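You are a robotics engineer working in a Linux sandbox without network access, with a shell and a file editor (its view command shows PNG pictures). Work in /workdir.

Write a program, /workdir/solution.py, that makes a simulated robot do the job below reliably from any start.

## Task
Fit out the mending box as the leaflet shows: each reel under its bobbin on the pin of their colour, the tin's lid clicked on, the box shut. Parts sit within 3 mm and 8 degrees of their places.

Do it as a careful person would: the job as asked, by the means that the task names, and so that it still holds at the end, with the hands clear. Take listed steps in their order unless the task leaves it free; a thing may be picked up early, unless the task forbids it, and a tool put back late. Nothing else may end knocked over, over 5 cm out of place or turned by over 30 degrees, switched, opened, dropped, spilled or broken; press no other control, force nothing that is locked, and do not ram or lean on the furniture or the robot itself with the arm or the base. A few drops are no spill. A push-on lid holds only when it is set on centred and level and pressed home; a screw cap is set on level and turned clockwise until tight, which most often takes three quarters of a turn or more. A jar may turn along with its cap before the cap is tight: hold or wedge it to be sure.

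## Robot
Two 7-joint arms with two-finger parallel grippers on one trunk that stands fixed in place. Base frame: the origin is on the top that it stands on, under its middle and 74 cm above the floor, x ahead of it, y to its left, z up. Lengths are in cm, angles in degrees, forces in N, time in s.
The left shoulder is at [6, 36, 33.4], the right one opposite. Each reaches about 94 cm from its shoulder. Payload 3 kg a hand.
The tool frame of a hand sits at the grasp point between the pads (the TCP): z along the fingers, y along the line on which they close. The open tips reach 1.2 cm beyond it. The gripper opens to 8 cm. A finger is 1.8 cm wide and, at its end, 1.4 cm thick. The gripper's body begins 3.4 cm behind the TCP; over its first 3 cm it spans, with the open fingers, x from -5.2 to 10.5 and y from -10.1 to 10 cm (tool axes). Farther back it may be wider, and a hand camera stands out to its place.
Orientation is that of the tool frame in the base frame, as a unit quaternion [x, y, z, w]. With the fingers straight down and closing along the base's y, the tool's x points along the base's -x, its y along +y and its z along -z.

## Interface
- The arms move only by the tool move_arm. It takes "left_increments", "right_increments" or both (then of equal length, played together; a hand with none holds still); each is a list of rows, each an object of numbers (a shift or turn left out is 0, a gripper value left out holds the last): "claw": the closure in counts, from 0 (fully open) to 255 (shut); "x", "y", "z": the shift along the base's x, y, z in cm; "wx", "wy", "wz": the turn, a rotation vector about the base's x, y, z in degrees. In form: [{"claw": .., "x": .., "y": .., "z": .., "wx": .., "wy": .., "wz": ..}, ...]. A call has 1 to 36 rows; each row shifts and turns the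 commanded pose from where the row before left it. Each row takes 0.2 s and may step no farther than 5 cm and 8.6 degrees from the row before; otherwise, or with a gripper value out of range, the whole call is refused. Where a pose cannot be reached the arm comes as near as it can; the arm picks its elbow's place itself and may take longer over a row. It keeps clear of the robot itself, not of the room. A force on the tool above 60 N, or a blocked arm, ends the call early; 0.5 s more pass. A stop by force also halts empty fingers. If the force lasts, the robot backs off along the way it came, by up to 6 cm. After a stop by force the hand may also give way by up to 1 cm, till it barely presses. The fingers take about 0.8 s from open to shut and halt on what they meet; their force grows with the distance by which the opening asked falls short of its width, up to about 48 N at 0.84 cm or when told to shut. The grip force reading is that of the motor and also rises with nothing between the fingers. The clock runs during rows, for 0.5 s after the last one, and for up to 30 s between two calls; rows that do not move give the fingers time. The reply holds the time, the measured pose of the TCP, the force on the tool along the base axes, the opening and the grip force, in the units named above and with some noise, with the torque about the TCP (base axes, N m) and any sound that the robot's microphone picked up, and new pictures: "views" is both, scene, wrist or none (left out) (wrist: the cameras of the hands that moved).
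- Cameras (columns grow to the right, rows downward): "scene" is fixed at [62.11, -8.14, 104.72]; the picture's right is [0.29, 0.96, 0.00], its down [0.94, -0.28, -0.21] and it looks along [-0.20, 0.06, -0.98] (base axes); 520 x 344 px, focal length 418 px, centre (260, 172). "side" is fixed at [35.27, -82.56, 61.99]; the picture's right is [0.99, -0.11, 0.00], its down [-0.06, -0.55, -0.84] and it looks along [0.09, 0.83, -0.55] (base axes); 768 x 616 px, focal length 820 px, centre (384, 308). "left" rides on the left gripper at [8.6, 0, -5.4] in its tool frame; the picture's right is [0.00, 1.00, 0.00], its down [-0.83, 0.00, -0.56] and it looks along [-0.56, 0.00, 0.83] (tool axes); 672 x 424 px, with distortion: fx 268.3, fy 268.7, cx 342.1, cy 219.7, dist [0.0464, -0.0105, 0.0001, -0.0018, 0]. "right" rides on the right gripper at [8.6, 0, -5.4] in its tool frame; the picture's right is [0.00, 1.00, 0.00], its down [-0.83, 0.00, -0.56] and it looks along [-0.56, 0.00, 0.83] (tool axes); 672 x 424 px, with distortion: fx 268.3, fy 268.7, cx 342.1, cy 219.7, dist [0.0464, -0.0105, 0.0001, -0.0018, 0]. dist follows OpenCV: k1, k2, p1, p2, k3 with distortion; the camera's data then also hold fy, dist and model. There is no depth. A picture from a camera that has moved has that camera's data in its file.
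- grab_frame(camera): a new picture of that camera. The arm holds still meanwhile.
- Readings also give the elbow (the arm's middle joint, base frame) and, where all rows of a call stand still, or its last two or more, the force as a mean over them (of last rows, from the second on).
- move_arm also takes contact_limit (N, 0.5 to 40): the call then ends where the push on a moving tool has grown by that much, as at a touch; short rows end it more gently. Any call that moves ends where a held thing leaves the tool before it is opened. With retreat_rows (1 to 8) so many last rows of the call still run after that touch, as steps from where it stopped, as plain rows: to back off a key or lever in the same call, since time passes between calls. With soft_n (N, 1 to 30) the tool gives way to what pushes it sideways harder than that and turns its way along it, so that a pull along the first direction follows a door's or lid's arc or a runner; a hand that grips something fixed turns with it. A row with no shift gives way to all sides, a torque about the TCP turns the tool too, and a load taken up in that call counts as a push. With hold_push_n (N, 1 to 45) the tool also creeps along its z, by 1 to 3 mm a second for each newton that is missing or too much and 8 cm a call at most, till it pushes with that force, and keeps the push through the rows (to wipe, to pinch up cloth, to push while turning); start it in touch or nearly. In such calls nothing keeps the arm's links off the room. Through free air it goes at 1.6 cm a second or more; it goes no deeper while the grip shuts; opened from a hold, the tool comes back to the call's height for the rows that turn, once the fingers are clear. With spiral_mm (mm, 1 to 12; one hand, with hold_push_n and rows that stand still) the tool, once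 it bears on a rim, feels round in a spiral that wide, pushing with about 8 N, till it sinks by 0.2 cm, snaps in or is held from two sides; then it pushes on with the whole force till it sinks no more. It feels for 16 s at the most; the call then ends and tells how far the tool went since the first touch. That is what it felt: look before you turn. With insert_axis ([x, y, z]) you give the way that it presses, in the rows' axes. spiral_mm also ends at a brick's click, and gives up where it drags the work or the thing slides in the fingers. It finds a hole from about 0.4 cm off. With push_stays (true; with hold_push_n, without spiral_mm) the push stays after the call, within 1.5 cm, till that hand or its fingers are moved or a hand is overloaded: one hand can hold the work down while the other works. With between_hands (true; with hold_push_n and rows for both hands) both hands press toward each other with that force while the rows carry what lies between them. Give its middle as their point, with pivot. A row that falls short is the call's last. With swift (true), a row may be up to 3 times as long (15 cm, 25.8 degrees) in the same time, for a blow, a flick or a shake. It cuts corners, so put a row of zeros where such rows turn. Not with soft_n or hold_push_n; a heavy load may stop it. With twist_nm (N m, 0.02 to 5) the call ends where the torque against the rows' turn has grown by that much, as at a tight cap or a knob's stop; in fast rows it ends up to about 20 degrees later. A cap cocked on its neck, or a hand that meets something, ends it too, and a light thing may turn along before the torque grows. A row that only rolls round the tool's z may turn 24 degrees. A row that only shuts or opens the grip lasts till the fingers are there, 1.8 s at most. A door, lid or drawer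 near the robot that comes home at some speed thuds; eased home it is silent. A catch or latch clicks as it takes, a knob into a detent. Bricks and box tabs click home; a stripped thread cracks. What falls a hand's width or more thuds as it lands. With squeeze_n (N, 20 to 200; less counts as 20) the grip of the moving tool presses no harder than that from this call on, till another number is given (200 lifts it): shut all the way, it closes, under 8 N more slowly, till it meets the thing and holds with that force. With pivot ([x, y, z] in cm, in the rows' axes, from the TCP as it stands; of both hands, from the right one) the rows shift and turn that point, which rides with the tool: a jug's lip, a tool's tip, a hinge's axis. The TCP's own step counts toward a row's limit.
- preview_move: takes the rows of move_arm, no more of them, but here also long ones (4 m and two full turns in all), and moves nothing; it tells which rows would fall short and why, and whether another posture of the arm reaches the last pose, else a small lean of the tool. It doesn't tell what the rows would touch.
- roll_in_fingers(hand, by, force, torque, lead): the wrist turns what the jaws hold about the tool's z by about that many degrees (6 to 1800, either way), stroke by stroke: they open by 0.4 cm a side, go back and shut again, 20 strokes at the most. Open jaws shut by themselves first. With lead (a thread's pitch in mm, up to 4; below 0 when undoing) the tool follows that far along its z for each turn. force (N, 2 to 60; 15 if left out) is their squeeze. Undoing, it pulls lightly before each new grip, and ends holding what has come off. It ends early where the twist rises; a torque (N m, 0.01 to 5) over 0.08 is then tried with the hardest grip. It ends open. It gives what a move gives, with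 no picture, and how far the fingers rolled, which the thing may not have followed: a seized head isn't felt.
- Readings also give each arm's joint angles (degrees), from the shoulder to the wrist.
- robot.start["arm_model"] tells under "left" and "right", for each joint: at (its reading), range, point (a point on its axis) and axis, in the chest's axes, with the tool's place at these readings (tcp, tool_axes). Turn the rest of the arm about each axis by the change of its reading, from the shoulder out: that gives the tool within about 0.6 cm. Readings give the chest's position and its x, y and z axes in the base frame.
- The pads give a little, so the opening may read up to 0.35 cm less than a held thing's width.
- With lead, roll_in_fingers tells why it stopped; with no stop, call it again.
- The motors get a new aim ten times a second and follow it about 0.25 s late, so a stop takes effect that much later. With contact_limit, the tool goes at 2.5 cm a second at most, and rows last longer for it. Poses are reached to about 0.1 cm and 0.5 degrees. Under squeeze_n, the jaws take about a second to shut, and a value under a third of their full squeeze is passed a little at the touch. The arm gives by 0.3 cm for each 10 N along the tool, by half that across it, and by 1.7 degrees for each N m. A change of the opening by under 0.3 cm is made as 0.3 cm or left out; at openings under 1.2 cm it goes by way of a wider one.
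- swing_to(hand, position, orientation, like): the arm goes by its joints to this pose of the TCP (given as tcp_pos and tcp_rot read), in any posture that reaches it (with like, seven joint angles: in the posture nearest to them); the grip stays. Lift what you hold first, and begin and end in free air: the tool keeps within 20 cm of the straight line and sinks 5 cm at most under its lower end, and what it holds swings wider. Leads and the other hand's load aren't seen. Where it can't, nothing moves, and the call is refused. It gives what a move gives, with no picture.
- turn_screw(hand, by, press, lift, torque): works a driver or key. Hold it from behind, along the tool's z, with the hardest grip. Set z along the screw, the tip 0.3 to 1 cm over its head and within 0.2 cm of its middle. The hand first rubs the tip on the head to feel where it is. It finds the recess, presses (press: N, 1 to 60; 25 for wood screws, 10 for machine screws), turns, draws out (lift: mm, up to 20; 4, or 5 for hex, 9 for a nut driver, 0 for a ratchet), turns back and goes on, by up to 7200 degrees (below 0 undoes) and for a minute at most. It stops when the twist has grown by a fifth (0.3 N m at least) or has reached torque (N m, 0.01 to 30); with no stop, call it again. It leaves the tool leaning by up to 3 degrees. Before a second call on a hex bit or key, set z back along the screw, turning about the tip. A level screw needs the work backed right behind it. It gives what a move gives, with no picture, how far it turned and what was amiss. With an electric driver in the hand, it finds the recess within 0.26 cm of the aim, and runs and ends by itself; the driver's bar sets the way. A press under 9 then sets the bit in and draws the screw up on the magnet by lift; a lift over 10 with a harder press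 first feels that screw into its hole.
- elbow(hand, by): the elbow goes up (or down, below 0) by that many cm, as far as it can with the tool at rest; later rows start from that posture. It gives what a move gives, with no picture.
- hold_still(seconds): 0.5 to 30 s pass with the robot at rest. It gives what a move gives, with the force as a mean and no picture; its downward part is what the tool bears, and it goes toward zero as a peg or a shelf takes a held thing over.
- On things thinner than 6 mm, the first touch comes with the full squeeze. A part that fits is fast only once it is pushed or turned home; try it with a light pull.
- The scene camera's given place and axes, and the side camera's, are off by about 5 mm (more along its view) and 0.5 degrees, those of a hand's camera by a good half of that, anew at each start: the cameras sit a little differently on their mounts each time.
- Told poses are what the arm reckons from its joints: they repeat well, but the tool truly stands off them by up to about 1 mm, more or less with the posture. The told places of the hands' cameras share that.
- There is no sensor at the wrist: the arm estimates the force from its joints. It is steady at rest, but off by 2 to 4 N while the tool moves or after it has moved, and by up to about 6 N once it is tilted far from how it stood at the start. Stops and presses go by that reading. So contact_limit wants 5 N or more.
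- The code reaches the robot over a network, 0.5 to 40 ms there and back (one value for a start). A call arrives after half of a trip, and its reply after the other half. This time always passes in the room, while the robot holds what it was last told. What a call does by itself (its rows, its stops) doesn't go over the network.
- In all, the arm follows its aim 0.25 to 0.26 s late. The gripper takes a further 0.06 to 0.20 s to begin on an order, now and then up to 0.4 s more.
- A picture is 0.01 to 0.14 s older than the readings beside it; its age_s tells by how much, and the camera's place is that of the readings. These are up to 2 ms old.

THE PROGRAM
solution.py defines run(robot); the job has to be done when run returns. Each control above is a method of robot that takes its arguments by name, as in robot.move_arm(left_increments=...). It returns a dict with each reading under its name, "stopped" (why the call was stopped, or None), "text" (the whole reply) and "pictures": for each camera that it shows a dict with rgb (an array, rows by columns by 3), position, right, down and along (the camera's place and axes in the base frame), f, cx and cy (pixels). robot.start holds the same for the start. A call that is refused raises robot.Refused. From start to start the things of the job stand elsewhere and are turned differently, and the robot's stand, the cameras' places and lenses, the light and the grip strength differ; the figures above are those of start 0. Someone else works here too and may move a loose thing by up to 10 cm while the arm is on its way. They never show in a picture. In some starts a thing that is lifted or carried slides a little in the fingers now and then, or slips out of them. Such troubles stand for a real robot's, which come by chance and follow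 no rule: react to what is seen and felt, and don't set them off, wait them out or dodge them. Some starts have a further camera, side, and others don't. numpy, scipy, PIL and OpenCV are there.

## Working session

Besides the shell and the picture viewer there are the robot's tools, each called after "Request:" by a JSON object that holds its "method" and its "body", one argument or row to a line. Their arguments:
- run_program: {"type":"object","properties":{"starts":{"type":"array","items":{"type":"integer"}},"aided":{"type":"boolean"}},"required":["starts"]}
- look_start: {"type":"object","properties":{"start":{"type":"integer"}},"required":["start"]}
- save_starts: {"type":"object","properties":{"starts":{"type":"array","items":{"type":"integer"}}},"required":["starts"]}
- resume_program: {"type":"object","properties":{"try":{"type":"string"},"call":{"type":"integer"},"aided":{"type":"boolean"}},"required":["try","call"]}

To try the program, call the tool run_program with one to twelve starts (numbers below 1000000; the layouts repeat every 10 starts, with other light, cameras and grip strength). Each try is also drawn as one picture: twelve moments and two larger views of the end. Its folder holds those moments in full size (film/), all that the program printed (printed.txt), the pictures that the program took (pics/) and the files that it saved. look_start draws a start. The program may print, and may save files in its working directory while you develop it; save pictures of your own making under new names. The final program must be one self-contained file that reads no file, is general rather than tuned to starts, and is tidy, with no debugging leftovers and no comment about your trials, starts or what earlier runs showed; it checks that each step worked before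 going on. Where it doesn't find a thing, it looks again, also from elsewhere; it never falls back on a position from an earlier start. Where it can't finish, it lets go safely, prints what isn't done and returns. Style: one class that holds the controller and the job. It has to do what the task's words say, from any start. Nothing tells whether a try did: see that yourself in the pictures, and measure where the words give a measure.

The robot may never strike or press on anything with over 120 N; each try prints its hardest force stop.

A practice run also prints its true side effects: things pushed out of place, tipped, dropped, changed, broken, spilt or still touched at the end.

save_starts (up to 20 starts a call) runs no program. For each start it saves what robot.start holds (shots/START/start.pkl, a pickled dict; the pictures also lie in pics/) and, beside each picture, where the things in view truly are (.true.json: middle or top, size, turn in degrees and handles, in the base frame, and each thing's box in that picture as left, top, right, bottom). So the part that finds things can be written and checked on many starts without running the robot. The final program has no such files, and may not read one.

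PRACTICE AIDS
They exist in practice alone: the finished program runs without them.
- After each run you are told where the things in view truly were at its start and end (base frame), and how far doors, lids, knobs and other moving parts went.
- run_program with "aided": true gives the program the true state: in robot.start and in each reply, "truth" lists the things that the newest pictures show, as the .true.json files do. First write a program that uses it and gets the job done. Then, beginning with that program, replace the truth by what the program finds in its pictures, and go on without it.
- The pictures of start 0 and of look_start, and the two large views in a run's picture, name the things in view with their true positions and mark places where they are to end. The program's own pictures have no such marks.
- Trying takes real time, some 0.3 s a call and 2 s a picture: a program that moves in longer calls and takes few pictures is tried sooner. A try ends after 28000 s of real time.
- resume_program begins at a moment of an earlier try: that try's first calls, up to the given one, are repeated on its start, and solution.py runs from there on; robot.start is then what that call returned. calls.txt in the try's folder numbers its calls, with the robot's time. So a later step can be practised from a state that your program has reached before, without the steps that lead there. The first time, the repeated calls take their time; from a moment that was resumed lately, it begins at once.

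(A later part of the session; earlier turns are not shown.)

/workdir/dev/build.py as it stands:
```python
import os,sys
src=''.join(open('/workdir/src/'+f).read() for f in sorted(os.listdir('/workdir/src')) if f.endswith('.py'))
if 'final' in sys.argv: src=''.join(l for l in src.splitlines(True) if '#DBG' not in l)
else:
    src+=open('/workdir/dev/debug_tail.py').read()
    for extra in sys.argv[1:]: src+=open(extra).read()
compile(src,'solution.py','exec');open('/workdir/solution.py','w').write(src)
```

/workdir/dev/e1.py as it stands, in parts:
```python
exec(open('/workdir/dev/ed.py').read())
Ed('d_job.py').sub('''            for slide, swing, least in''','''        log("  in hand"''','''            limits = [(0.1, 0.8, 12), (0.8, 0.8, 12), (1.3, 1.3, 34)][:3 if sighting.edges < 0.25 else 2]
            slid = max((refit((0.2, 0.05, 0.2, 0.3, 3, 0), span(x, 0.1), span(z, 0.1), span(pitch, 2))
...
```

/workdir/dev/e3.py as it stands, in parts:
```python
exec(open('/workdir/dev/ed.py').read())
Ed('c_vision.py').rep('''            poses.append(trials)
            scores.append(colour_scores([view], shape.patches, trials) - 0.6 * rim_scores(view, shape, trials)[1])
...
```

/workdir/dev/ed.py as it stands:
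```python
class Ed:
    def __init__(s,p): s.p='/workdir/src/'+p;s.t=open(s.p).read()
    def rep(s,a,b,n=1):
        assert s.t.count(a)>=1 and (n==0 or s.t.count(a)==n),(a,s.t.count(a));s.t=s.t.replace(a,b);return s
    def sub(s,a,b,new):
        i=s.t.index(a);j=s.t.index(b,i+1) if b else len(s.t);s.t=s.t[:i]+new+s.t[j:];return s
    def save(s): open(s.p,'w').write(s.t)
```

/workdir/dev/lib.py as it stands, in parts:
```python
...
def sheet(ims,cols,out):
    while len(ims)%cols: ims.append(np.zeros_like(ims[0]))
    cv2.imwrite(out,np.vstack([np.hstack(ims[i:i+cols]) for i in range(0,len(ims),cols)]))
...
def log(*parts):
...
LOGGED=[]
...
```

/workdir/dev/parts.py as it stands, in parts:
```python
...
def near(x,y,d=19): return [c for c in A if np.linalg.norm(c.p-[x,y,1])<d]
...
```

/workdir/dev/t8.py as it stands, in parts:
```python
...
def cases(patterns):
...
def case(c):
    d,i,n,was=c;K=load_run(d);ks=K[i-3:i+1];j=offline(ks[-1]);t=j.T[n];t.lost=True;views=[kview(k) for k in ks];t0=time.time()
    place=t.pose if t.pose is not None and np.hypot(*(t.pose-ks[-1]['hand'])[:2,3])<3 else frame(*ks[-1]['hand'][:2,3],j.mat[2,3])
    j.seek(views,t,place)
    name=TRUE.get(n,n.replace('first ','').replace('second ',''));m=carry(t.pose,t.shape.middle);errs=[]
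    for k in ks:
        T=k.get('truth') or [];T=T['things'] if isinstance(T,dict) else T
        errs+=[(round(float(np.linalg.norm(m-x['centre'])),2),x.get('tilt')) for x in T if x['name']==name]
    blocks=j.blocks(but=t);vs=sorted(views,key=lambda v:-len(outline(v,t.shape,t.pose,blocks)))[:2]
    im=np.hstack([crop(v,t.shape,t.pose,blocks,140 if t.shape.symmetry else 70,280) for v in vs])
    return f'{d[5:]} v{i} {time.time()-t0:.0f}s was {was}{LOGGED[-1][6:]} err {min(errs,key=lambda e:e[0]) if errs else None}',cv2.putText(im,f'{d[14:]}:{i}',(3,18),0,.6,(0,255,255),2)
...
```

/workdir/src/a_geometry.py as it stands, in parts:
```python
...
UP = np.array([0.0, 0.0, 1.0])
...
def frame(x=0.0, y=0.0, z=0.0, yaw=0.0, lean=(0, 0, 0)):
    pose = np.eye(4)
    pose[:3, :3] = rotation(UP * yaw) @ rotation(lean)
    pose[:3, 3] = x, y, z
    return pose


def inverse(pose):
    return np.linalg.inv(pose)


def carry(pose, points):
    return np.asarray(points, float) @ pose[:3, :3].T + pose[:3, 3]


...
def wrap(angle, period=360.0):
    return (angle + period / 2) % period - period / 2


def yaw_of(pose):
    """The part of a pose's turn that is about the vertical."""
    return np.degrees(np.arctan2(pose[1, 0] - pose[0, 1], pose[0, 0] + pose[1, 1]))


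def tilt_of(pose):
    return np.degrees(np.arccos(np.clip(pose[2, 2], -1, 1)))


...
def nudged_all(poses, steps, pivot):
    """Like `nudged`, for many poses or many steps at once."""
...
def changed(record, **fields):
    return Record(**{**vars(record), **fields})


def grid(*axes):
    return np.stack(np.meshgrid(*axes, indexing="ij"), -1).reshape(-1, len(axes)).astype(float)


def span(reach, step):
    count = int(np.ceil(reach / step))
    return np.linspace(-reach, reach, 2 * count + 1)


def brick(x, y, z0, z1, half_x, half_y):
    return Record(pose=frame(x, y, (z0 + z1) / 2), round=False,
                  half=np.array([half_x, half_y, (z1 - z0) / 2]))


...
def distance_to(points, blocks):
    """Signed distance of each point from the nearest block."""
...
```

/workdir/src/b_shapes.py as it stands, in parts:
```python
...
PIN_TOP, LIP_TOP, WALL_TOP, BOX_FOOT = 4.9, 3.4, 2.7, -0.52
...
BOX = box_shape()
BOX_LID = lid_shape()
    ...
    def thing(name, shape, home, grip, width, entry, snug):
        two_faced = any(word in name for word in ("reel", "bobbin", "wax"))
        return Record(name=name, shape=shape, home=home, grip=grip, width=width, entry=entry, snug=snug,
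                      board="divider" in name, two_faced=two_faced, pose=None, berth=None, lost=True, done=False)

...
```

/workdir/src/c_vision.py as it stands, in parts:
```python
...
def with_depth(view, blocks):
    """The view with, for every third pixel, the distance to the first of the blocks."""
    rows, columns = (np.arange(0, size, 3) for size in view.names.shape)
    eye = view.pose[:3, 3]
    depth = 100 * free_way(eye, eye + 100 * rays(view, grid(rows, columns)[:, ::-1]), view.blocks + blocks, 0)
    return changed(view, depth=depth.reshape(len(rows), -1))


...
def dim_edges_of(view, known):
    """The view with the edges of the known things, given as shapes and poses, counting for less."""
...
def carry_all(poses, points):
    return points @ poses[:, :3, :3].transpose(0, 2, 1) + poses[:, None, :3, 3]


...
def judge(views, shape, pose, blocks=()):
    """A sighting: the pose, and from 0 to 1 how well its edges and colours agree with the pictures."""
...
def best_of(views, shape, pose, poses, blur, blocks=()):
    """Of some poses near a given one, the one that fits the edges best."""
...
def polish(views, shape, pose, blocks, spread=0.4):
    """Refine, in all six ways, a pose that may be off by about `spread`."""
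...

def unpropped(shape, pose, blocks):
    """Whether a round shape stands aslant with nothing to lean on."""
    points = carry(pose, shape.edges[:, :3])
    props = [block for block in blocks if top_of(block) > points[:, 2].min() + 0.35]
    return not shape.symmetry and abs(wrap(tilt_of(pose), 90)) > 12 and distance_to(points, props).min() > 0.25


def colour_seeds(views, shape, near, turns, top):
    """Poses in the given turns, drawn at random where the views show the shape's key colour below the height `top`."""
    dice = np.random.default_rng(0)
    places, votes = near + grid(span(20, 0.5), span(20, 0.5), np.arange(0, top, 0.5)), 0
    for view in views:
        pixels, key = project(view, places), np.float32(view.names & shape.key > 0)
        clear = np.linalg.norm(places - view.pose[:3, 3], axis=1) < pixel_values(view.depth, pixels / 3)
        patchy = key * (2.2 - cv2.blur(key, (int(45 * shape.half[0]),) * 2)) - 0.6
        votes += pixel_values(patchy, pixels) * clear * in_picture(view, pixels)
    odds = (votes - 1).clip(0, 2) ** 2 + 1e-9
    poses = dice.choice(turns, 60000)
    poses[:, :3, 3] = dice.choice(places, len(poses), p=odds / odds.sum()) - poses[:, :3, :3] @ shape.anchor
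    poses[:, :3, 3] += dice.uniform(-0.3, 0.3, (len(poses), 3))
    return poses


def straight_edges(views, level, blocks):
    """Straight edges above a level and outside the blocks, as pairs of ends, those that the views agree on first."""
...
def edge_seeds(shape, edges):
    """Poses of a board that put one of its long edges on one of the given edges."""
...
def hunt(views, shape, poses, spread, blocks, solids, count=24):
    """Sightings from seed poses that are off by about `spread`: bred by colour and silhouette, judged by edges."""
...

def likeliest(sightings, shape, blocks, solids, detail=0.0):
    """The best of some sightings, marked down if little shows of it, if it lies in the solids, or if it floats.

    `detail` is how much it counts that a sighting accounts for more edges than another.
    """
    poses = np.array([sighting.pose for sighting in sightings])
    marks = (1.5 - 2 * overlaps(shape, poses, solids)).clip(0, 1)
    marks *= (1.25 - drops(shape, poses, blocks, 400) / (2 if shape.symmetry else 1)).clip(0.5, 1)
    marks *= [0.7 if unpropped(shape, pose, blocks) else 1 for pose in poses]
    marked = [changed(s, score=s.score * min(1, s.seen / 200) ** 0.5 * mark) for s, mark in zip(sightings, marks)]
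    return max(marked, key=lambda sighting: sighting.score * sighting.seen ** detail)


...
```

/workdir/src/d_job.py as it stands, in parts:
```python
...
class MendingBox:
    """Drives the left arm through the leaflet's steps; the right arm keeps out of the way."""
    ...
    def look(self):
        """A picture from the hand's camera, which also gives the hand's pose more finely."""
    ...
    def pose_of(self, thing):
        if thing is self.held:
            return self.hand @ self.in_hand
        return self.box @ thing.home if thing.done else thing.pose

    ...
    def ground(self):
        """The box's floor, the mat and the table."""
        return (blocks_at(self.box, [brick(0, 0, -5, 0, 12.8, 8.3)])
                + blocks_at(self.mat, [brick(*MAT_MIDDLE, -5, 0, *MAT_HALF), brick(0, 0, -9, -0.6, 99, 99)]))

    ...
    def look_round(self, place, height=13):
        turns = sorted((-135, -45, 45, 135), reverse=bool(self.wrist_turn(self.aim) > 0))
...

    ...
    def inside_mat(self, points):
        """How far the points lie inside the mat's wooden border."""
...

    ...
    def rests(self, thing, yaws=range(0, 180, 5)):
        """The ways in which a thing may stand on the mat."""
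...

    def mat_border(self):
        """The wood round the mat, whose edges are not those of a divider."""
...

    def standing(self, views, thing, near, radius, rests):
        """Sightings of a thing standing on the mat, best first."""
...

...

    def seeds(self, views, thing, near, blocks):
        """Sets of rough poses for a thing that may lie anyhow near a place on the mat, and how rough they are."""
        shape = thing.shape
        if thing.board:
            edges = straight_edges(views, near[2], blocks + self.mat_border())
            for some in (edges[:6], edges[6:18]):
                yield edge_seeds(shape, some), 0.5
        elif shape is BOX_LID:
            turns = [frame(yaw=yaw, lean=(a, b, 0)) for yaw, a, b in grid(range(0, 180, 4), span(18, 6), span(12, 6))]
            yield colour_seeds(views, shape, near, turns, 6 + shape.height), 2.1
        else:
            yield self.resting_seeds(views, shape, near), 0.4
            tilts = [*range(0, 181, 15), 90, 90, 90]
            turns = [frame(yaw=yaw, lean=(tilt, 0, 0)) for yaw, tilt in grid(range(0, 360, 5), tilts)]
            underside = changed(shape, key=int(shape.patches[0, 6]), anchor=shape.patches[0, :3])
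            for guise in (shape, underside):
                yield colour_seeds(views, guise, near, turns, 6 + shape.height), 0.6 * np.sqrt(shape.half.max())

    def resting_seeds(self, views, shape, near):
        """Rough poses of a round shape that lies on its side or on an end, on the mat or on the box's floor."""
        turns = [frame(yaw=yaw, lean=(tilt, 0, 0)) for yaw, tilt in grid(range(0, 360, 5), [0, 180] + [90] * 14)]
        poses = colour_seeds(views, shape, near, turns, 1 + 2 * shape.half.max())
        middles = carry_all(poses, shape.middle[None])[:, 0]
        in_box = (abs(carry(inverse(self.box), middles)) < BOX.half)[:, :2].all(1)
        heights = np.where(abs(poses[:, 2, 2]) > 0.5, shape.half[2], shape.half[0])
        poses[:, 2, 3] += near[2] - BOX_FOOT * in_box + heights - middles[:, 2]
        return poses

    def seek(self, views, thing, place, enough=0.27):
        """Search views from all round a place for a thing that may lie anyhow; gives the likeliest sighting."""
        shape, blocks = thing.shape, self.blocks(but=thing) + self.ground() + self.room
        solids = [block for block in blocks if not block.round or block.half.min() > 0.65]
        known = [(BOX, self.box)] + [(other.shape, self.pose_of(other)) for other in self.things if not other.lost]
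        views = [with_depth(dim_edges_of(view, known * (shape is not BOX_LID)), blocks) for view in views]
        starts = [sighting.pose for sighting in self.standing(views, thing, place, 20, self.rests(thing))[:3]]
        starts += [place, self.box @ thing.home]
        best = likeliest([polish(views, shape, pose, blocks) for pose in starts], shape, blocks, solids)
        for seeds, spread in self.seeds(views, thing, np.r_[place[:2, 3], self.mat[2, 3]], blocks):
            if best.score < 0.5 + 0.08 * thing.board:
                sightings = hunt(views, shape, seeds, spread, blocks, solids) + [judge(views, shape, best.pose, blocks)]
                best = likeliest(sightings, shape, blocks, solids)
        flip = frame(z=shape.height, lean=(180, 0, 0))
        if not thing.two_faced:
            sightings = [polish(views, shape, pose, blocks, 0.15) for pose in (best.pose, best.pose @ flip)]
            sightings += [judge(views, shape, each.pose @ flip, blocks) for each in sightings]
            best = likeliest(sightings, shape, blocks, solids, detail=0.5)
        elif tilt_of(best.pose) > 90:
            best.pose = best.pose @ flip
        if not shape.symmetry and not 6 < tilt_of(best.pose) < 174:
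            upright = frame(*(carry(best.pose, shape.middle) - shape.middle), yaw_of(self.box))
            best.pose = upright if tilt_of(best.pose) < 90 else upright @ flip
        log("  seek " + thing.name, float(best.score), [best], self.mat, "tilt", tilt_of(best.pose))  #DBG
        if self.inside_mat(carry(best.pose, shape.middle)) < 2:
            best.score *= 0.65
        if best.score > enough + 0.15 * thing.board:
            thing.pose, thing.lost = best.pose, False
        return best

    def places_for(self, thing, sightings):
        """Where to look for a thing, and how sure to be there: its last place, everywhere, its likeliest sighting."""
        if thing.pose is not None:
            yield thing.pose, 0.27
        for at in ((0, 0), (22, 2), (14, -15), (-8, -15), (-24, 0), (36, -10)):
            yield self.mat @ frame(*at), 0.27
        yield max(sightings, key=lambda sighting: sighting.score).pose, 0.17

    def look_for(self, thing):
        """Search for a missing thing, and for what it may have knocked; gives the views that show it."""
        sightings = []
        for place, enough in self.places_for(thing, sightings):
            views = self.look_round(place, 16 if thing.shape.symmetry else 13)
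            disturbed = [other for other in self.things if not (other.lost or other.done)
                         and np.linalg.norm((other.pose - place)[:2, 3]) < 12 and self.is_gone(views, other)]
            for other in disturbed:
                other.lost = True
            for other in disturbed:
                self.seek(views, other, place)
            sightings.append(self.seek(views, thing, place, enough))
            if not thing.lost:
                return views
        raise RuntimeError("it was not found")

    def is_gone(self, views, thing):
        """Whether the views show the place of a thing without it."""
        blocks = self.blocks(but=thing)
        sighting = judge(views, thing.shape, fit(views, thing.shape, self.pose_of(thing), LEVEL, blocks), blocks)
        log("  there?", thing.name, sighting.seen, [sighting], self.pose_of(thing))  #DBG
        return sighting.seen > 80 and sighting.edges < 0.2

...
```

```bash
cd /workdir && cat > dev/e.py <<'E'
exec(open('/workdir/dev/ed.py').read())
Ed('c_vision.py').rep('''def colour_seeds(views, shape, near, turns, top):
    """Poses in the given turns, drawn at random where the views show the shape's key colour below the height `top`."""
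    dice = np.random.default_rng(0)
    places, votes = near + grid(span(20, 0.5), span(20, 0.5), np.arange(0, top, 0.5)), 0
''','''def colour_seeds(views, shape, area, turns, top):
    """Poses in the given turns, drawn at random where the views show the key colour up to `top` above an area."""
    dice = np.random.default_rng(0)
    places, votes = np.vstack([area + z * UP for z in np.arange(0, top, 0.5)]), 0
''').save()
e=Ed('d_job.py')
e.rep('''    def seeds(self, views, thing, near, blocks):
        """Sets of rough poses for a thing that may lie anyhow near a place on the mat, and how rough they are."""''','''    def seeds(self, views, thing, area, blocks):
        """Sets of rough poses for a thing that may lie anyhow over an area of the mat, and how rough they are."""''')
e.rep("straight_edges(views, near[2], blocks","straight_edges(views, self.mat[2, 3], blocks")
e.rep("yield colour_seeds(views, shape, near, turns, 6","yield colour_seeds(views, shape, area, turns, 6")
e.rep("self.resting_seeds(views, shape, near)","self.resting_seeds(views, shape, area)")
e.rep("colour_seeds(views, guise, near,","colour_seeds(views, guise, area,")
e.rep("def resting_seeds(self, views, shape, near)","def resting_seeds(self, views, shape, area)")
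e.rep("poses = colour_seeds(views, shape, near, turns, 1","poses = colour_seeds(views, shape, area, turns, 1")
e.rep("+= near[2] - BOX_FOOT","+= self.mat[2, 3] - BOX_FOOT")
e.rep("def seek(self, views, thing, place, enough=0.27):","def seek(self, views, thing, place, radius=20, enough=0.27):")
e.rep('''        for seeds, spread in self.seeds(views, thing, np.r_[place[:2, 3], self.mat[2, 3]], blocks):
''','''        area = grid(place[0, 3] + span(radius, 0.5), place[1, 3] + span(radius, 0.5), [self.mat[2, 3]])
        for seeds, spread in self.seeds(views, thing, area, blocks):
''')
e.rep('''        """Where to look for a thing, and how sure to be there: its last place, everywhere, its likeliest sighting."""
        if thing.pose is not None:
            yield thing.pose, 0.27
        for at in ((0, 0), (22, 2), (14, -15), (-8, -15), (-24, 0), (36, -10)):
            yield self.mat @ frame(*at), 0.27
        yield max(sightings, key=lambda sighting: sighting.score).pose, 0.17
''','''        """Where to look for a thing, how widely, and how sure to be; doubtful sightings get a closer look."""
        places = [self.mat @ frame(*at) for at in ((0, 0), (22, 2), (14, -15), (-8, -15), (-24, 0), (36, -10))]
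        close = 2 + thing.shape.half.max()
        for place in places if thing.pose is None else [thing.pose] + places:
            yield place, 20, 0.38
            if sightings[-1].score > 0.2:
                yield sightings[-1].pose, close, 0.27
        yield max(sightings, key=lambda sighting: sighting.score).pose, close, 0.17
''')
e.rep("for place, enough in self.places_for","for place, radius, enough in self.places_for")
e.rep("self.seek(views, thing, place, enough)","self.seek(views, thing, place, radius, enough)")
e.save()
E
python3 dev/e.py; cat > dev/t33.py <<'E'
exec(open('/workdir/dev/t8.py').read().split("if __name__")[0])
_seek=MendingBox.seek
def seek(self,views,t,place):
    b=_seek(self,views,t,place);first=LOGGED[-1][6:]
    if .15<b.score<.38:
        b=_seek(self,views,t,b.pose,2+t.shape.half.max());LOGGED[-1]=LOGGED[-1]+'\n       first'+first
    t.pose=b.pose
MendingBox.seek=seek
R=mp.Pool(2).map(case,cases(sys.argv[1:]),1)
for o,_ in R: print(o)
sheet([im for _,im in R][:12],3,'dev/a.png')
E
timeout 570 python3 dev/t33.py runs/021_start712:111,115,132,153 runs/021_start710:98,106,139 runs/021_start714:96 runs/021_start717:101
```

```text
021_start712 v111 80s was 0.26 wax cake 0.28 e0.30 c0.94 n242 [9.38 2.26 0.96] yaw -2 tilt 31.40
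       first wax cake 0.26 e0.28 c0.94 n239 [8.83 1.43 0.97] yaw 176 tilt 23.91 err (0.23, 90)
021_start712 v115 77s was 0.29 wax cake 0.29 e0.42 c1.00 n121 [  7.45 -22.92  -0.7 ] yaw -163 tilt 37.63
       first wax cake 0.28 e0.33 c0.99 n145 [  7.26 -22.24  -0.16] yaw -163 tilt 37.74 err (25.44, 90)
021_start712 v132 82s was 0.30 wax cake 0.21 e0.22 c0.94 n212 [9.74 1.65 0.76] yaw 144 tilt 30.90
       first wax cake 0.31 e0.33 c0.93 n214 [9.58 2.26 1.05] yaw -76 tilt 43.08 err (0.6, 90)
021_start712 v153 78s was 0.30 wax cake 0.27 e0.33 c1.00 n141 [ -6.48 -22.32  -0.2 ] yaw 9 tilt 34.57
       first wax cake 0.29 e0.32 c1.00 n164 [ -5.7  -21.84   0.18] yaw -20 tilt 31.68 err (29.08, 90)
021_start710 v98 43s was 0.10 thimble 0.09 e0.24 c0.83 n232 [  9.55 -13.98   0.15] yaw -136 tilt 48.54 err (0.71, 90)
021_start710 v106 85s was 0.31 thimble 0.25 e0.34 c0.89 n158 [  8.97 -12.62  -0.24] yaw -0 tilt 7.45
       first thimble 0.25 e0.31 c0.90 n159 [  9.02 -12.62  -0.19] yaw -0 tilt 8.31 err (0.37, 90)
021_start710 v139 84s was 0.27 thimble 0.34 e0.39 c0.96 n189 [ 11.67 -13.54   0.1 ] yaw -68 tilt 48.40
       first thimble 0.21 e0.33 c0.95 n227 [ 11.78 -13.28   0.5 ] yaw 147 tilt 55.92 err (0.86, 90)
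021_start714 v96 85s was 0.16 thimble 0.19 e0.24 c0.81 n303 [ 9.6  -4.73  1.43] yaw -128 tilt 87.26
       first thimble 0.19 e0.24 c0.81 n301 [ 9.57 -4.85  0.83] yaw -174 tilt 54.04 err (0.12, 90)
021_start717 v101 83s was 0.27 thimble 0.23 e0.23 c1.00 n204 [ 8.36 -2.75  0.61] yaw 69 tilt 21.94
       first thimble 0.20 e0.21 c0.96 n208 [ 6.97 -2.69  1.35] yaw 36 tilt 85.07 err (0.75, 90)
```

```bash
cd /workdir && cat > dev/e.py <<'E'
exec(open('/workdir/dev/ed.py').read())
Ed('c_vision.py').rep('''def colour_seeds(views, shape, area, turns, top):
    """Poses in the given turns, drawn at random where the views show the key colour up to `top` above an area."""
    dice = np.random.default_rng(0)
    places, votes = np.vstack([area + z * UP for z in np.arange(0, top, 0.5)]), 0
''','''def colour_seeds(views, shape, near, turns, top):
    """Poses in the given turns, drawn at random where the views show the shape's key colour below the height `top`."""
    dice = np.random.default_rng(0)
    places, votes = near + grid(span(20, 0.5), span(20, 0.5), np.arange(0, top, 0.5)), 0
''').save()
s=open('/workdir/src/d_job.py').read()
a=s.index('    def seeds(self');b=s.index('    def is_gone(')
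s=s[:a]+'''    def seeds(self, views, thing, near, blocks):
        """Sets of rough poses for a thing that may lie anyhow near a place on the mat, and how rough they are."""
        shape = thing.shape
        if thing.board:
            edges = straight_edges(views, near[2], blocks + self.mat_border())
            for some in (edges[:6], edges[6:18]):
                yield edge_seeds(shape, some), 0.5
        elif shape is BOX_LID:
            turns = [frame(yaw=yaw, lean=(a, b, 0)) for yaw, a, b in grid(range(0, 180, 4), span(18, 6), span(12, 6))]
            yield colour_seeds(views, shape, near, turns, 6 + shape.height), 2.1
        else:
            turns = leaning(5, [0, 180] + [90] * 14)
            yield self.rested(shape, colour_seeds(views, shape, near, turns, 1 + 2 * shape.half.max())), 0.4
            turns = leaning(5, [*range(0, 181, 15), 90, 90, 90])
            underside = changed(shape, key=int(shape.patches[0, 6]), anchor=shape.patches[0, :3])
            for guise in (shape, underside):
                yield colour_seeds(views, guise, near, turns, 6 + shape.height), 0.6 * np.sqrt(shape.half.max())

    def rested(self, shape, poses):
        """Poses of a round shape on its side or on an end, lowered onto the mat or the box's floor."""
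        middles = carry_all(poses, shape.middle[None])[:, 0]
        in_box = (abs(carry(inverse(self.box), middles)) < BOX.half)[:, :2].all(1)
        heights = np.where(abs(poses[:, 2, 2]) > 0.5, shape.half[2], shape.half[0])
        poses[:, 2, 3] += self.mat[2, 3] - BOX_FOOT * in_box + heights - middles[:, 2]
        return poses

    def lying_near(self, views, shape, place, blocks):
        """Sightings of a round shape at rest, on its side or on an end, close to a rough pose."""
        poses = frame(*carry(place, shape.middle)) @ np.vstack([leaning(10, [90]), leaning(360, [0, 180])])
        steps, sightings = grid(span(1.4, 0.14), span(1.4, 0.14), [0], [0], [0], [0]), []
        for pose in self.rested(shape, poses @ frame(*-shape.middle)):
            pose = best_of(views, shape, pose, nudged_all(pose, steps, shape.middle), 1.2, blocks)
            sightings.append(judge(views, shape, pose, blocks))
        return [polish(views, shape, s.pose, blocks, 0.15) for s in sorted(sightings, key=lambda s: -s.score)[:6]]

    def seek(self, views, thing, place, enough=0.27):
        """Search views from all round a place for a thing that may lie anyhow; gives the likeliest sighting."""
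        shape, blocks = thing.shape, self.blocks(but=thing) + self.ground() + self.room
        solids = [block for block in blocks if not block.round or block.half.min() > 0.65]
        known = [(BOX, self.box)] + [(other.shape, self.pose_of(other)) for other in self.things if not other.lost]
        views = [with_depth(dim_edges_of(view, known * (shape is not BOX_LID)), blocks) for view in views]

        def choose(sightings, *others, detail=0.0):
            sightings = sightings + [judge(views, shape, other.pose, blocks) for other in others]
            odds = np.array([1 if self.inside_mat(carry(s.pose, shape.middle)) > 2 else 0.65 for s in sightings])
            return likeliest(sightings, odds, shape, blocks, solids, detail)

        starts = [sighting.pose for sighting in self.standing(views, thing, place, 20, self.rests(thing))[:3]]
        best = choose([polish(views, shape, pose, blocks) for pose in starts + [place, self.box @ thing.home]])
        for seeds, spread in self.seeds(views, thing, np.r_[place[:2, 3], self.mat[2, 3]], blocks):
            if best.score < 0.5 + 0.08 * thing.board:
                best = choose(hunt(views, shape, seeds, spread, blocks, solids), best)
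        if best.score < 0.5 and not shape.symmetry:
            best = choose(self.lying_near(views, shape, best.pose, blocks), best)
        flip = frame(z=shape.height, lean=(180, 0, 0))
        if not thing.two_faced:
            sightings = [polish(views, shape, pose, blocks, 0.15) for pose in (best.pose, best.pose @ flip)]
            best = choose(sightings + [judge(views, shape, s.pose @ flip, blocks) for s in sightings], detail=0.5)
        elif tilt_of(best.pose) > 90:
            best.pose = best.pose @ flip
        if not shape.symmetry and not 6 < tilt_of(best.pose) < 174:
            upright = frame(*(carry(best.pose, shape.middle) - shape.middle), yaw_of(self.box))
            best.pose = upright if tilt_of(best.pose) < 90 else upright @ flip
        log("  seek " + thing.name, float(best.score), [best], self.mat, "tilt", tilt_of(best.pose))  #DBG
        if best.score > enough + 0.15 * thing.board:
            thing.pose, thing.lost = best.pose, False
        return best

    def places_for(self, thing, sightings):
        """Where to look for a thing, and how sure of it to be there; a doubtful sighting gets a closer look."""
        places = [self.mat @ frame(*at) for at in ((0, 0), (22, 2), (14, -15), (-8, -15), (-24, 0), (36, -10))]
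        for place in places if thing.pose is None else [thing.pose] + places:
            yield place, 0.35
            if sightings[-1].score > 0.18:
                yield sightings[-1].pose, 0.26
        yield max(sightings, key=lambda sighting: sighting.score).pose, 0.17

    def look_for(self, thing):
        """Search for a missing thing, and for what it may have knocked; gives the views that show it."""
        sightings = []
        for place, enough in self.places_for(thing, sightings):
            views = self.look_round(place, 16 if thing.shape.symmetry else 13)
            disturbed = [other for other in self.things if not (other.lost or other.done)
                         and np.linalg.norm((other.pose - place)[:2, 3]) < 12 and self.is_gone(views, other)]
            for other in disturbed:
                other.lost = True
            for other in disturbed:
                self.seek(views, other, place)
            sightings.append(self.seek(views, thing, place, enough))
            if not thing.lost:
                return views
        raise RuntimeError("it was not found")

'''+s[b:]
open('/workdir/src/d_job.py','w').write(s)
Ed('c_vision.py').rep('''def likeliest(sightings, shape, blocks, solids, detail=0.0):
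    """The best of some sightings, marked down if little shows of it, if it lies in the solids, or if it floats.
''','''def likeliest(sightings, odds, shape, blocks, solids, detail):
    """The best sighting, marked down by its odds, if little shows of it, if it lies in the solids, or if it floats.
''').rep("marks = (1.5 - 2 * overlaps","marks = odds * (1.5 - 2 * overlaps").save()
Ed('a_geometry.py').rep('''def brick(x, y, z0''','''def leaning(step, tilts):
    """Turns by each of the tilts toward all sides, `step` degrees apart."""
    return np.array([frame(yaw=yaw, lean=(tilt, 0, 0)) for yaw, tilt in grid(range(0, 360, step), tilts)])


def brick(x, y, z0''').save()
E
python3 dev/e.py; sed -i 's/^    j.seek(views,t,place)$/    t.pose=j.seek(views,t,place).pose/' dev/t8.py
timeout 570 python3 dev/t8.py runs/021_start712:111,115,132,153 runs/021_start710:98,102,106,139 runs/021_start714:96,100 runs/021_start717:97,101
```

```text
021_start712 v111 43s was 0.26 wax cake 0.30 e0.36 c0.82 n222 [8.22 2.5  1.8 ] yaw -132 tilt 87.54 err (0.12, 90)
021_start712 v115 43s was 0.29 wax cake 0.27 e0.30 c0.91 n239 [8.93 1.86 0.86] yaw 0 tilt 0.00 err (0.1, 90)
021_start712 v132 42s was 0.30 wax cake 0.29 e0.31 c0.92 n219 [9.58 2.26 0.97] yaw 135 tilt 38.85 err (0.3, 90)
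021_start712 v153 41s was 0.30 wax cake 0.28 e0.30 c0.93 n216 [9.51 2.26 0.95] yaw 117 tilt 36.62 err (0.27, 90)
021_start710 v98 45s was 0.10 thimble 0.26 e0.29 c0.89 n259 [  8.54 -13.87   0.95] yaw 163 tilt 90.23 err (0.08, 90)
021_start710 v102 44s was 0.23 thimble 0.27 e0.28 c0.95 n244 [  8.55 -13.83   0.99] yaw 166 tilt 89.97 err (0.1, 90)
021_start710 v106 44s was 0.31 thimble 0.25 e0.31 c0.90 n159 [  9.02 -12.62  -0.19] yaw -0 tilt 8.31 err (0.4, 90)
021_start710 v139 44s was 0.27 thimble 0.22 e0.33 c0.94 n234 [ 11.71 -13.41   0.6 ] yaw 141 tilt 69.76 err (0.53, 90)
021_start714 v96 43s was 0.16 thimble 0.17 e0.34 c0.83 n210 [ 8.46 -4.41  0.  ] yaw -42 tilt 21.75 err (0.37, 90)
021_start714 v100 42s was 0.16 thimble 0.21 e0.24 c0.87 n293 [ 9.62 -4.76  1.49] yaw -127 tilt 91.12 err (0.11, 90)
021_start717 v97 41s was 0.06 thimble 0.34 e0.40 c0.85 n326 [ 6.88 -2.57  1.5 ] yaw 29 tilt 88.49 err (0.08, 90)
021_start717 v101 40s was 0.27 thimble 0.21 e0.21 c1.00 n203 [ 8.39 -2.86  0.58] yaw -40 tilt 20.52 err (0.72, 90)
```

```bash
cd /workdir && cat > dev/e.py <<'E'
exec(open('/workdir/dev/ed.py').read())
Ed('c_vision.py').rep('''def unpropped(shape, pose, blocks):
    """Whether a round shape stands aslant with nothing to lean on."""
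''','''def poise(shape, pose, blocks):
    """Up to 1, how likely a pose is to last: a round shape seldom stands aslant, least of all with no prop."""
    if shape.symmetry or abs(wrap(tilt_of(pose), 90)) < 12:
        return 1
''').rep("    return not shape.symmetry and abs(wrap(tilt_of(pose), 90)) > 12 and distance_to(points, props).min() > 0.25","    return 0.7 if distance_to(points, props).min() > 0.25 else 0.87").rep("[0.7 if unpropped(shape, pose, blocks) else 1 for pose in poses]","[poise(shape, pose, blocks) for pose in poses]").save()
E
python3 dev/e.py; ls runs | awk -F_ '{print $1}' | uniq -c | tail -12; grep -c " seek " runs/02*/log.txt
(python3 dev/t8.py runs/021_start712:132,153 runs/020_start704 runs/020_start705 runs/020_start701 > dev/t8.out 2>&1 &) ; sleep 560; cat dev/t8.out
```

```text
      5 008
      1 009
      5 010
      4 011
     12 012
      3 013
      8 014
      8 015
     12 016
     12 019
     10 020
      8 021
runs/020_start700/log.txt:4
runs/020_start701/log.txt:9
runs/020_start702/log.txt:3
runs/020_start703/log.txt:5
runs/020_start704/log.txt:10
runs/020_start705/log.txt:8
runs/020_start706/log.txt:5
runs/020_start707/log.txt:29
runs/020_start708/log.txt:7
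runs/020_start709/log.txt:27
runs/021_start710/log.txt:22
runs/021_start711/log.txt:39
runs/021_start712/log.txt:21
runs/021_start713/log.txt:5
runs/021_start714/log.txt:35
runs/021_start715/log.txt:7
runs/021_start716/log.txt:25
runs/021_start717/log.txt:31
021_start712 v132 40s was 0.30 wax cake 0.28 e0.30 c0.92 n237 [8.93 1.74 0.72] yaw -116 tilt 10.47 err (0.22, 90)
021_start712 v153 39s was 0.30 wax cake 0.26 e0.29 c0.89 n232 [8.96 1.84 0.71] yaw 0 tilt 0.00 err (0.17, 90)
020_start704 v44 49s was 0.46 yellow reel 0.46 e0.46 c1.00 n499 [2.41 0.47 2.11] yaw -176 tilt 85.51 err (0.11, 95)
020_start704 v49 31s was 0.50 yellow reel 0.50 e0.51 c0.99 n400 [0.93 0.43 2.09] yaw 2 tilt 86.00 err (0.07, 94)
020_start704 v57 3s was 0.56 yellow reel 0.56 e0.56 c1.00 n620 [ 11.12 -15.28   1.28] yaw -25 tilt 89.60 err (0.11, 90)
020_start704 v65 4s was 0.64 yellow reel 0.64 e0.64 c1.00 n631 [ 11.93 -13.94   0.07] yaw -0 tilt 0.00 err (0.07, 180)
020_start704 v97 36s was 0.43 red bobbin 0.43 e0.44 c0.99 n354 [-9.66  4.08  4.1 ] yaw -0 tilt 0.00 err (0.07, 0)
020_start704 v115 39s was 0.40 green bobbin 0.40 e0.45 c0.90 n392 [9.25 1.61 0.54] yaw -0 tilt 0.00 err (0.07, 180)
020_start704 v120 39s was 0.39 green bobbin 0.39 e0.46 c0.84 n405 [7.99 1.58 0.54] yaw -0 tilt 0.00 err (0.03, 180)
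020_start704 v138 3s was 0.65 blue bobbin 0.65 e0.67 c0.97 n510 [23.3   1.73  0.03] yaw -0 tilt 0.00 err (0.06, 0)
020_start704 v192 45s was 0.50 tin's lid 0.43 e0.51 c0.97 n316 [10.03 -7.12  3.72] yaw 149 tilt 49.06 err None
020_start704 v200 4s was 0.68 tin's lid 0.68 e0.68 c1.00 n380 [ 12.4  -13.76   0.09] yaw 0 tilt 0.00 err None
020_start705 v37 29s was 0.50 red reel 0.50 e0.50 c1.00 n399 [2.85 0.78 1.99] yaw -156 tilt 84.60 err (0.06, 96)
020_start705 v42 3s was 0.54 red reel 0.54 e0.54 c0.99 n468 [2.09 0.77 2.13] yaw -169 tilt 88.49 err (0.07, 91)
020_start705 v47 3s was 0.58 red reel 0.58 e0.58 c1.00 n384 [0.4  0.65 1.66] yaw -178 tilt 80.22 err (0.07, 100)
020_start705 v55 4s was 0.66 red reel 0.66 e0.66 c1.00 n566 [ 12.05 -14.02  -0.  ] yaw 0 tilt 0.00 err (0.06, 180)
020_start705 v108 3s was 0.65 green bobbin 0.65 e0.68 c0.95 n452 [17.86  0.61 -0.1 ] yaw 0 tilt 0.00 err (0.11, 0)
020_start705 v154 27s was 0.67 button tin 0.58 e0.67 c1.00 n318 [15.44 -4.59  2.93] yaw 70 tilt 139.67 err (0.14, 140)
020_start705 v162 44s was 0.48 button tin 0.48 e0.48 c1.00 n608 [18.28  2.82  2.07] yaw 13 tilt 90.38 err (0.08, 90)
020_start705 v170 5s was 0.59 button tin 0.59 e0.59 c0.99 n781 [30.15  2.17 -0.06] yaw 0 tilt 0.00 err (0.1, 0)
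020_start701 v51 4s was 0.66 green reel 0.66 e0.66 c1.00 n627 [35.02  6.55  0.07] yaw 0 tilt 0.00 err (0.1, 0)
020_start701 v69 47s was 0.51 blue reel 0.45 e0.51 c1.00 n611 [12.24  4.38  3.97] yaw -114 tilt 23.64 err (0.1, 24)
020_start701 v87 2s was 0.60 red bobbin 0.60 e0.61 c1.00 n197 [15.02  1.37  0.01] yaw 0 tilt 0.00 err (0.15, 180)
020_start701 v155 4s was 0.79 tape measure 0.79 e0.79 c1.00 n540 [20.04 -7.04  0.01] yaw 0 tilt 0.00 err (0.12, 0)
020_start701 v173 4s was 0.65 tin's lid 0.70 e0.70 c1.00 n367 [ 14.49 -12.97   1.05] yaw -7 tilt 180.00 err None
020_start701 v203 4s was 0.72 tin's lid 0.74 e0.74 c1.00 n506 [ 12.07 -13.98   1.05] yaw -24 tilt 180.00 err None
020_start701 v237 4s was 0.72 tin's lid 0.73 e0.73 c1.00 n505 [ 11.95 -14.05   1.03] yaw -22 tilt 180.00 err None
020_start701 v267 5s was 0.71 tin's lid 0.74 e0.74 c1.00 n507 [ 12.16 -14.04   1.03] yaw -20 tilt 180.00 err None
020_start701 v297 5s was 0.70 tin's lid 0.71 e0.71 c1.00 n506 [ 12.01 -14.07   1.03] yaw -14 tilt 180.00 err None
```

```bash
cd /workdir && timeout 575 python3 dev/t19.py 0 2 11 14 22 28 29 40 45 716 | cut -c1-220; python3 dev/build.py final; awk 'length>120' solution.py; python3 -m pyflakes solution.py 2>&1 | head; wc solution.py; grep -n "DBG\|log(\|keep(" solution.py
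```

```text
box's lid              e 0.68 (29) 0.73  c 1.00 (45) 1.00
long divider           e 0.53 (40) 0.64  c 0.98 (716) 1.00
first short divider    e 0.60 (40) 0.67  c 1.00 (2) 1.00
second short divider   e 0.55 (40) 0.63  c 0.99 (45) 0.99
tin's lid              e 0.65 (22) 0.72  c 0.97 (11) 1.00
tape measure           e 0.68 (40) 0.73  c 0.99 (716) 1.00
pincushion             e 0.53 (716) 0.58  c 0.90 (29) 0.93
button tin             e 0.49 (716) 0.51  c 0.95 (716) 1.00
red reel               e 0.67 (22) 0.69  c 0.99 (716) 1.00
yellow reel            e 0.59 (40) 0.63  c 0.99 (22) 1.00
green reel             e 0.63 (22) 0.67  c 0.99 (716) 1.00
blue reel              e 0.64 (22) 0.68  c 1.00 (2) 1.00
wax cake               e 0.71 (716) 0.72  c 1.00 (2) 1.00
thimble                e 0.39 (40) 0.48  c 0.97 (716) 1.00
red bobbin             e 0.53 (11) 0.60  c 0.92 (45) 0.96
yellow bobbin          e 0.62 (45) 0.66  c 0.97 (45) 0.99
green bobbin           e 0.54 (11) 0.60  c 0.95 (716) 0.98
blue bobbin            e 0.62 (11) 0.67  c 0.92 (28) 0.96
10 34.06879875659943
[(0.21, 716), (0.21, 28), (0.22, 2), (0.24, 14), (0.24, 40), (0.25, 29), (0.26, 0), (0.26, 22)]
python3.13: No module named pyflakes
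 1837 11740 96098 solution.py
```

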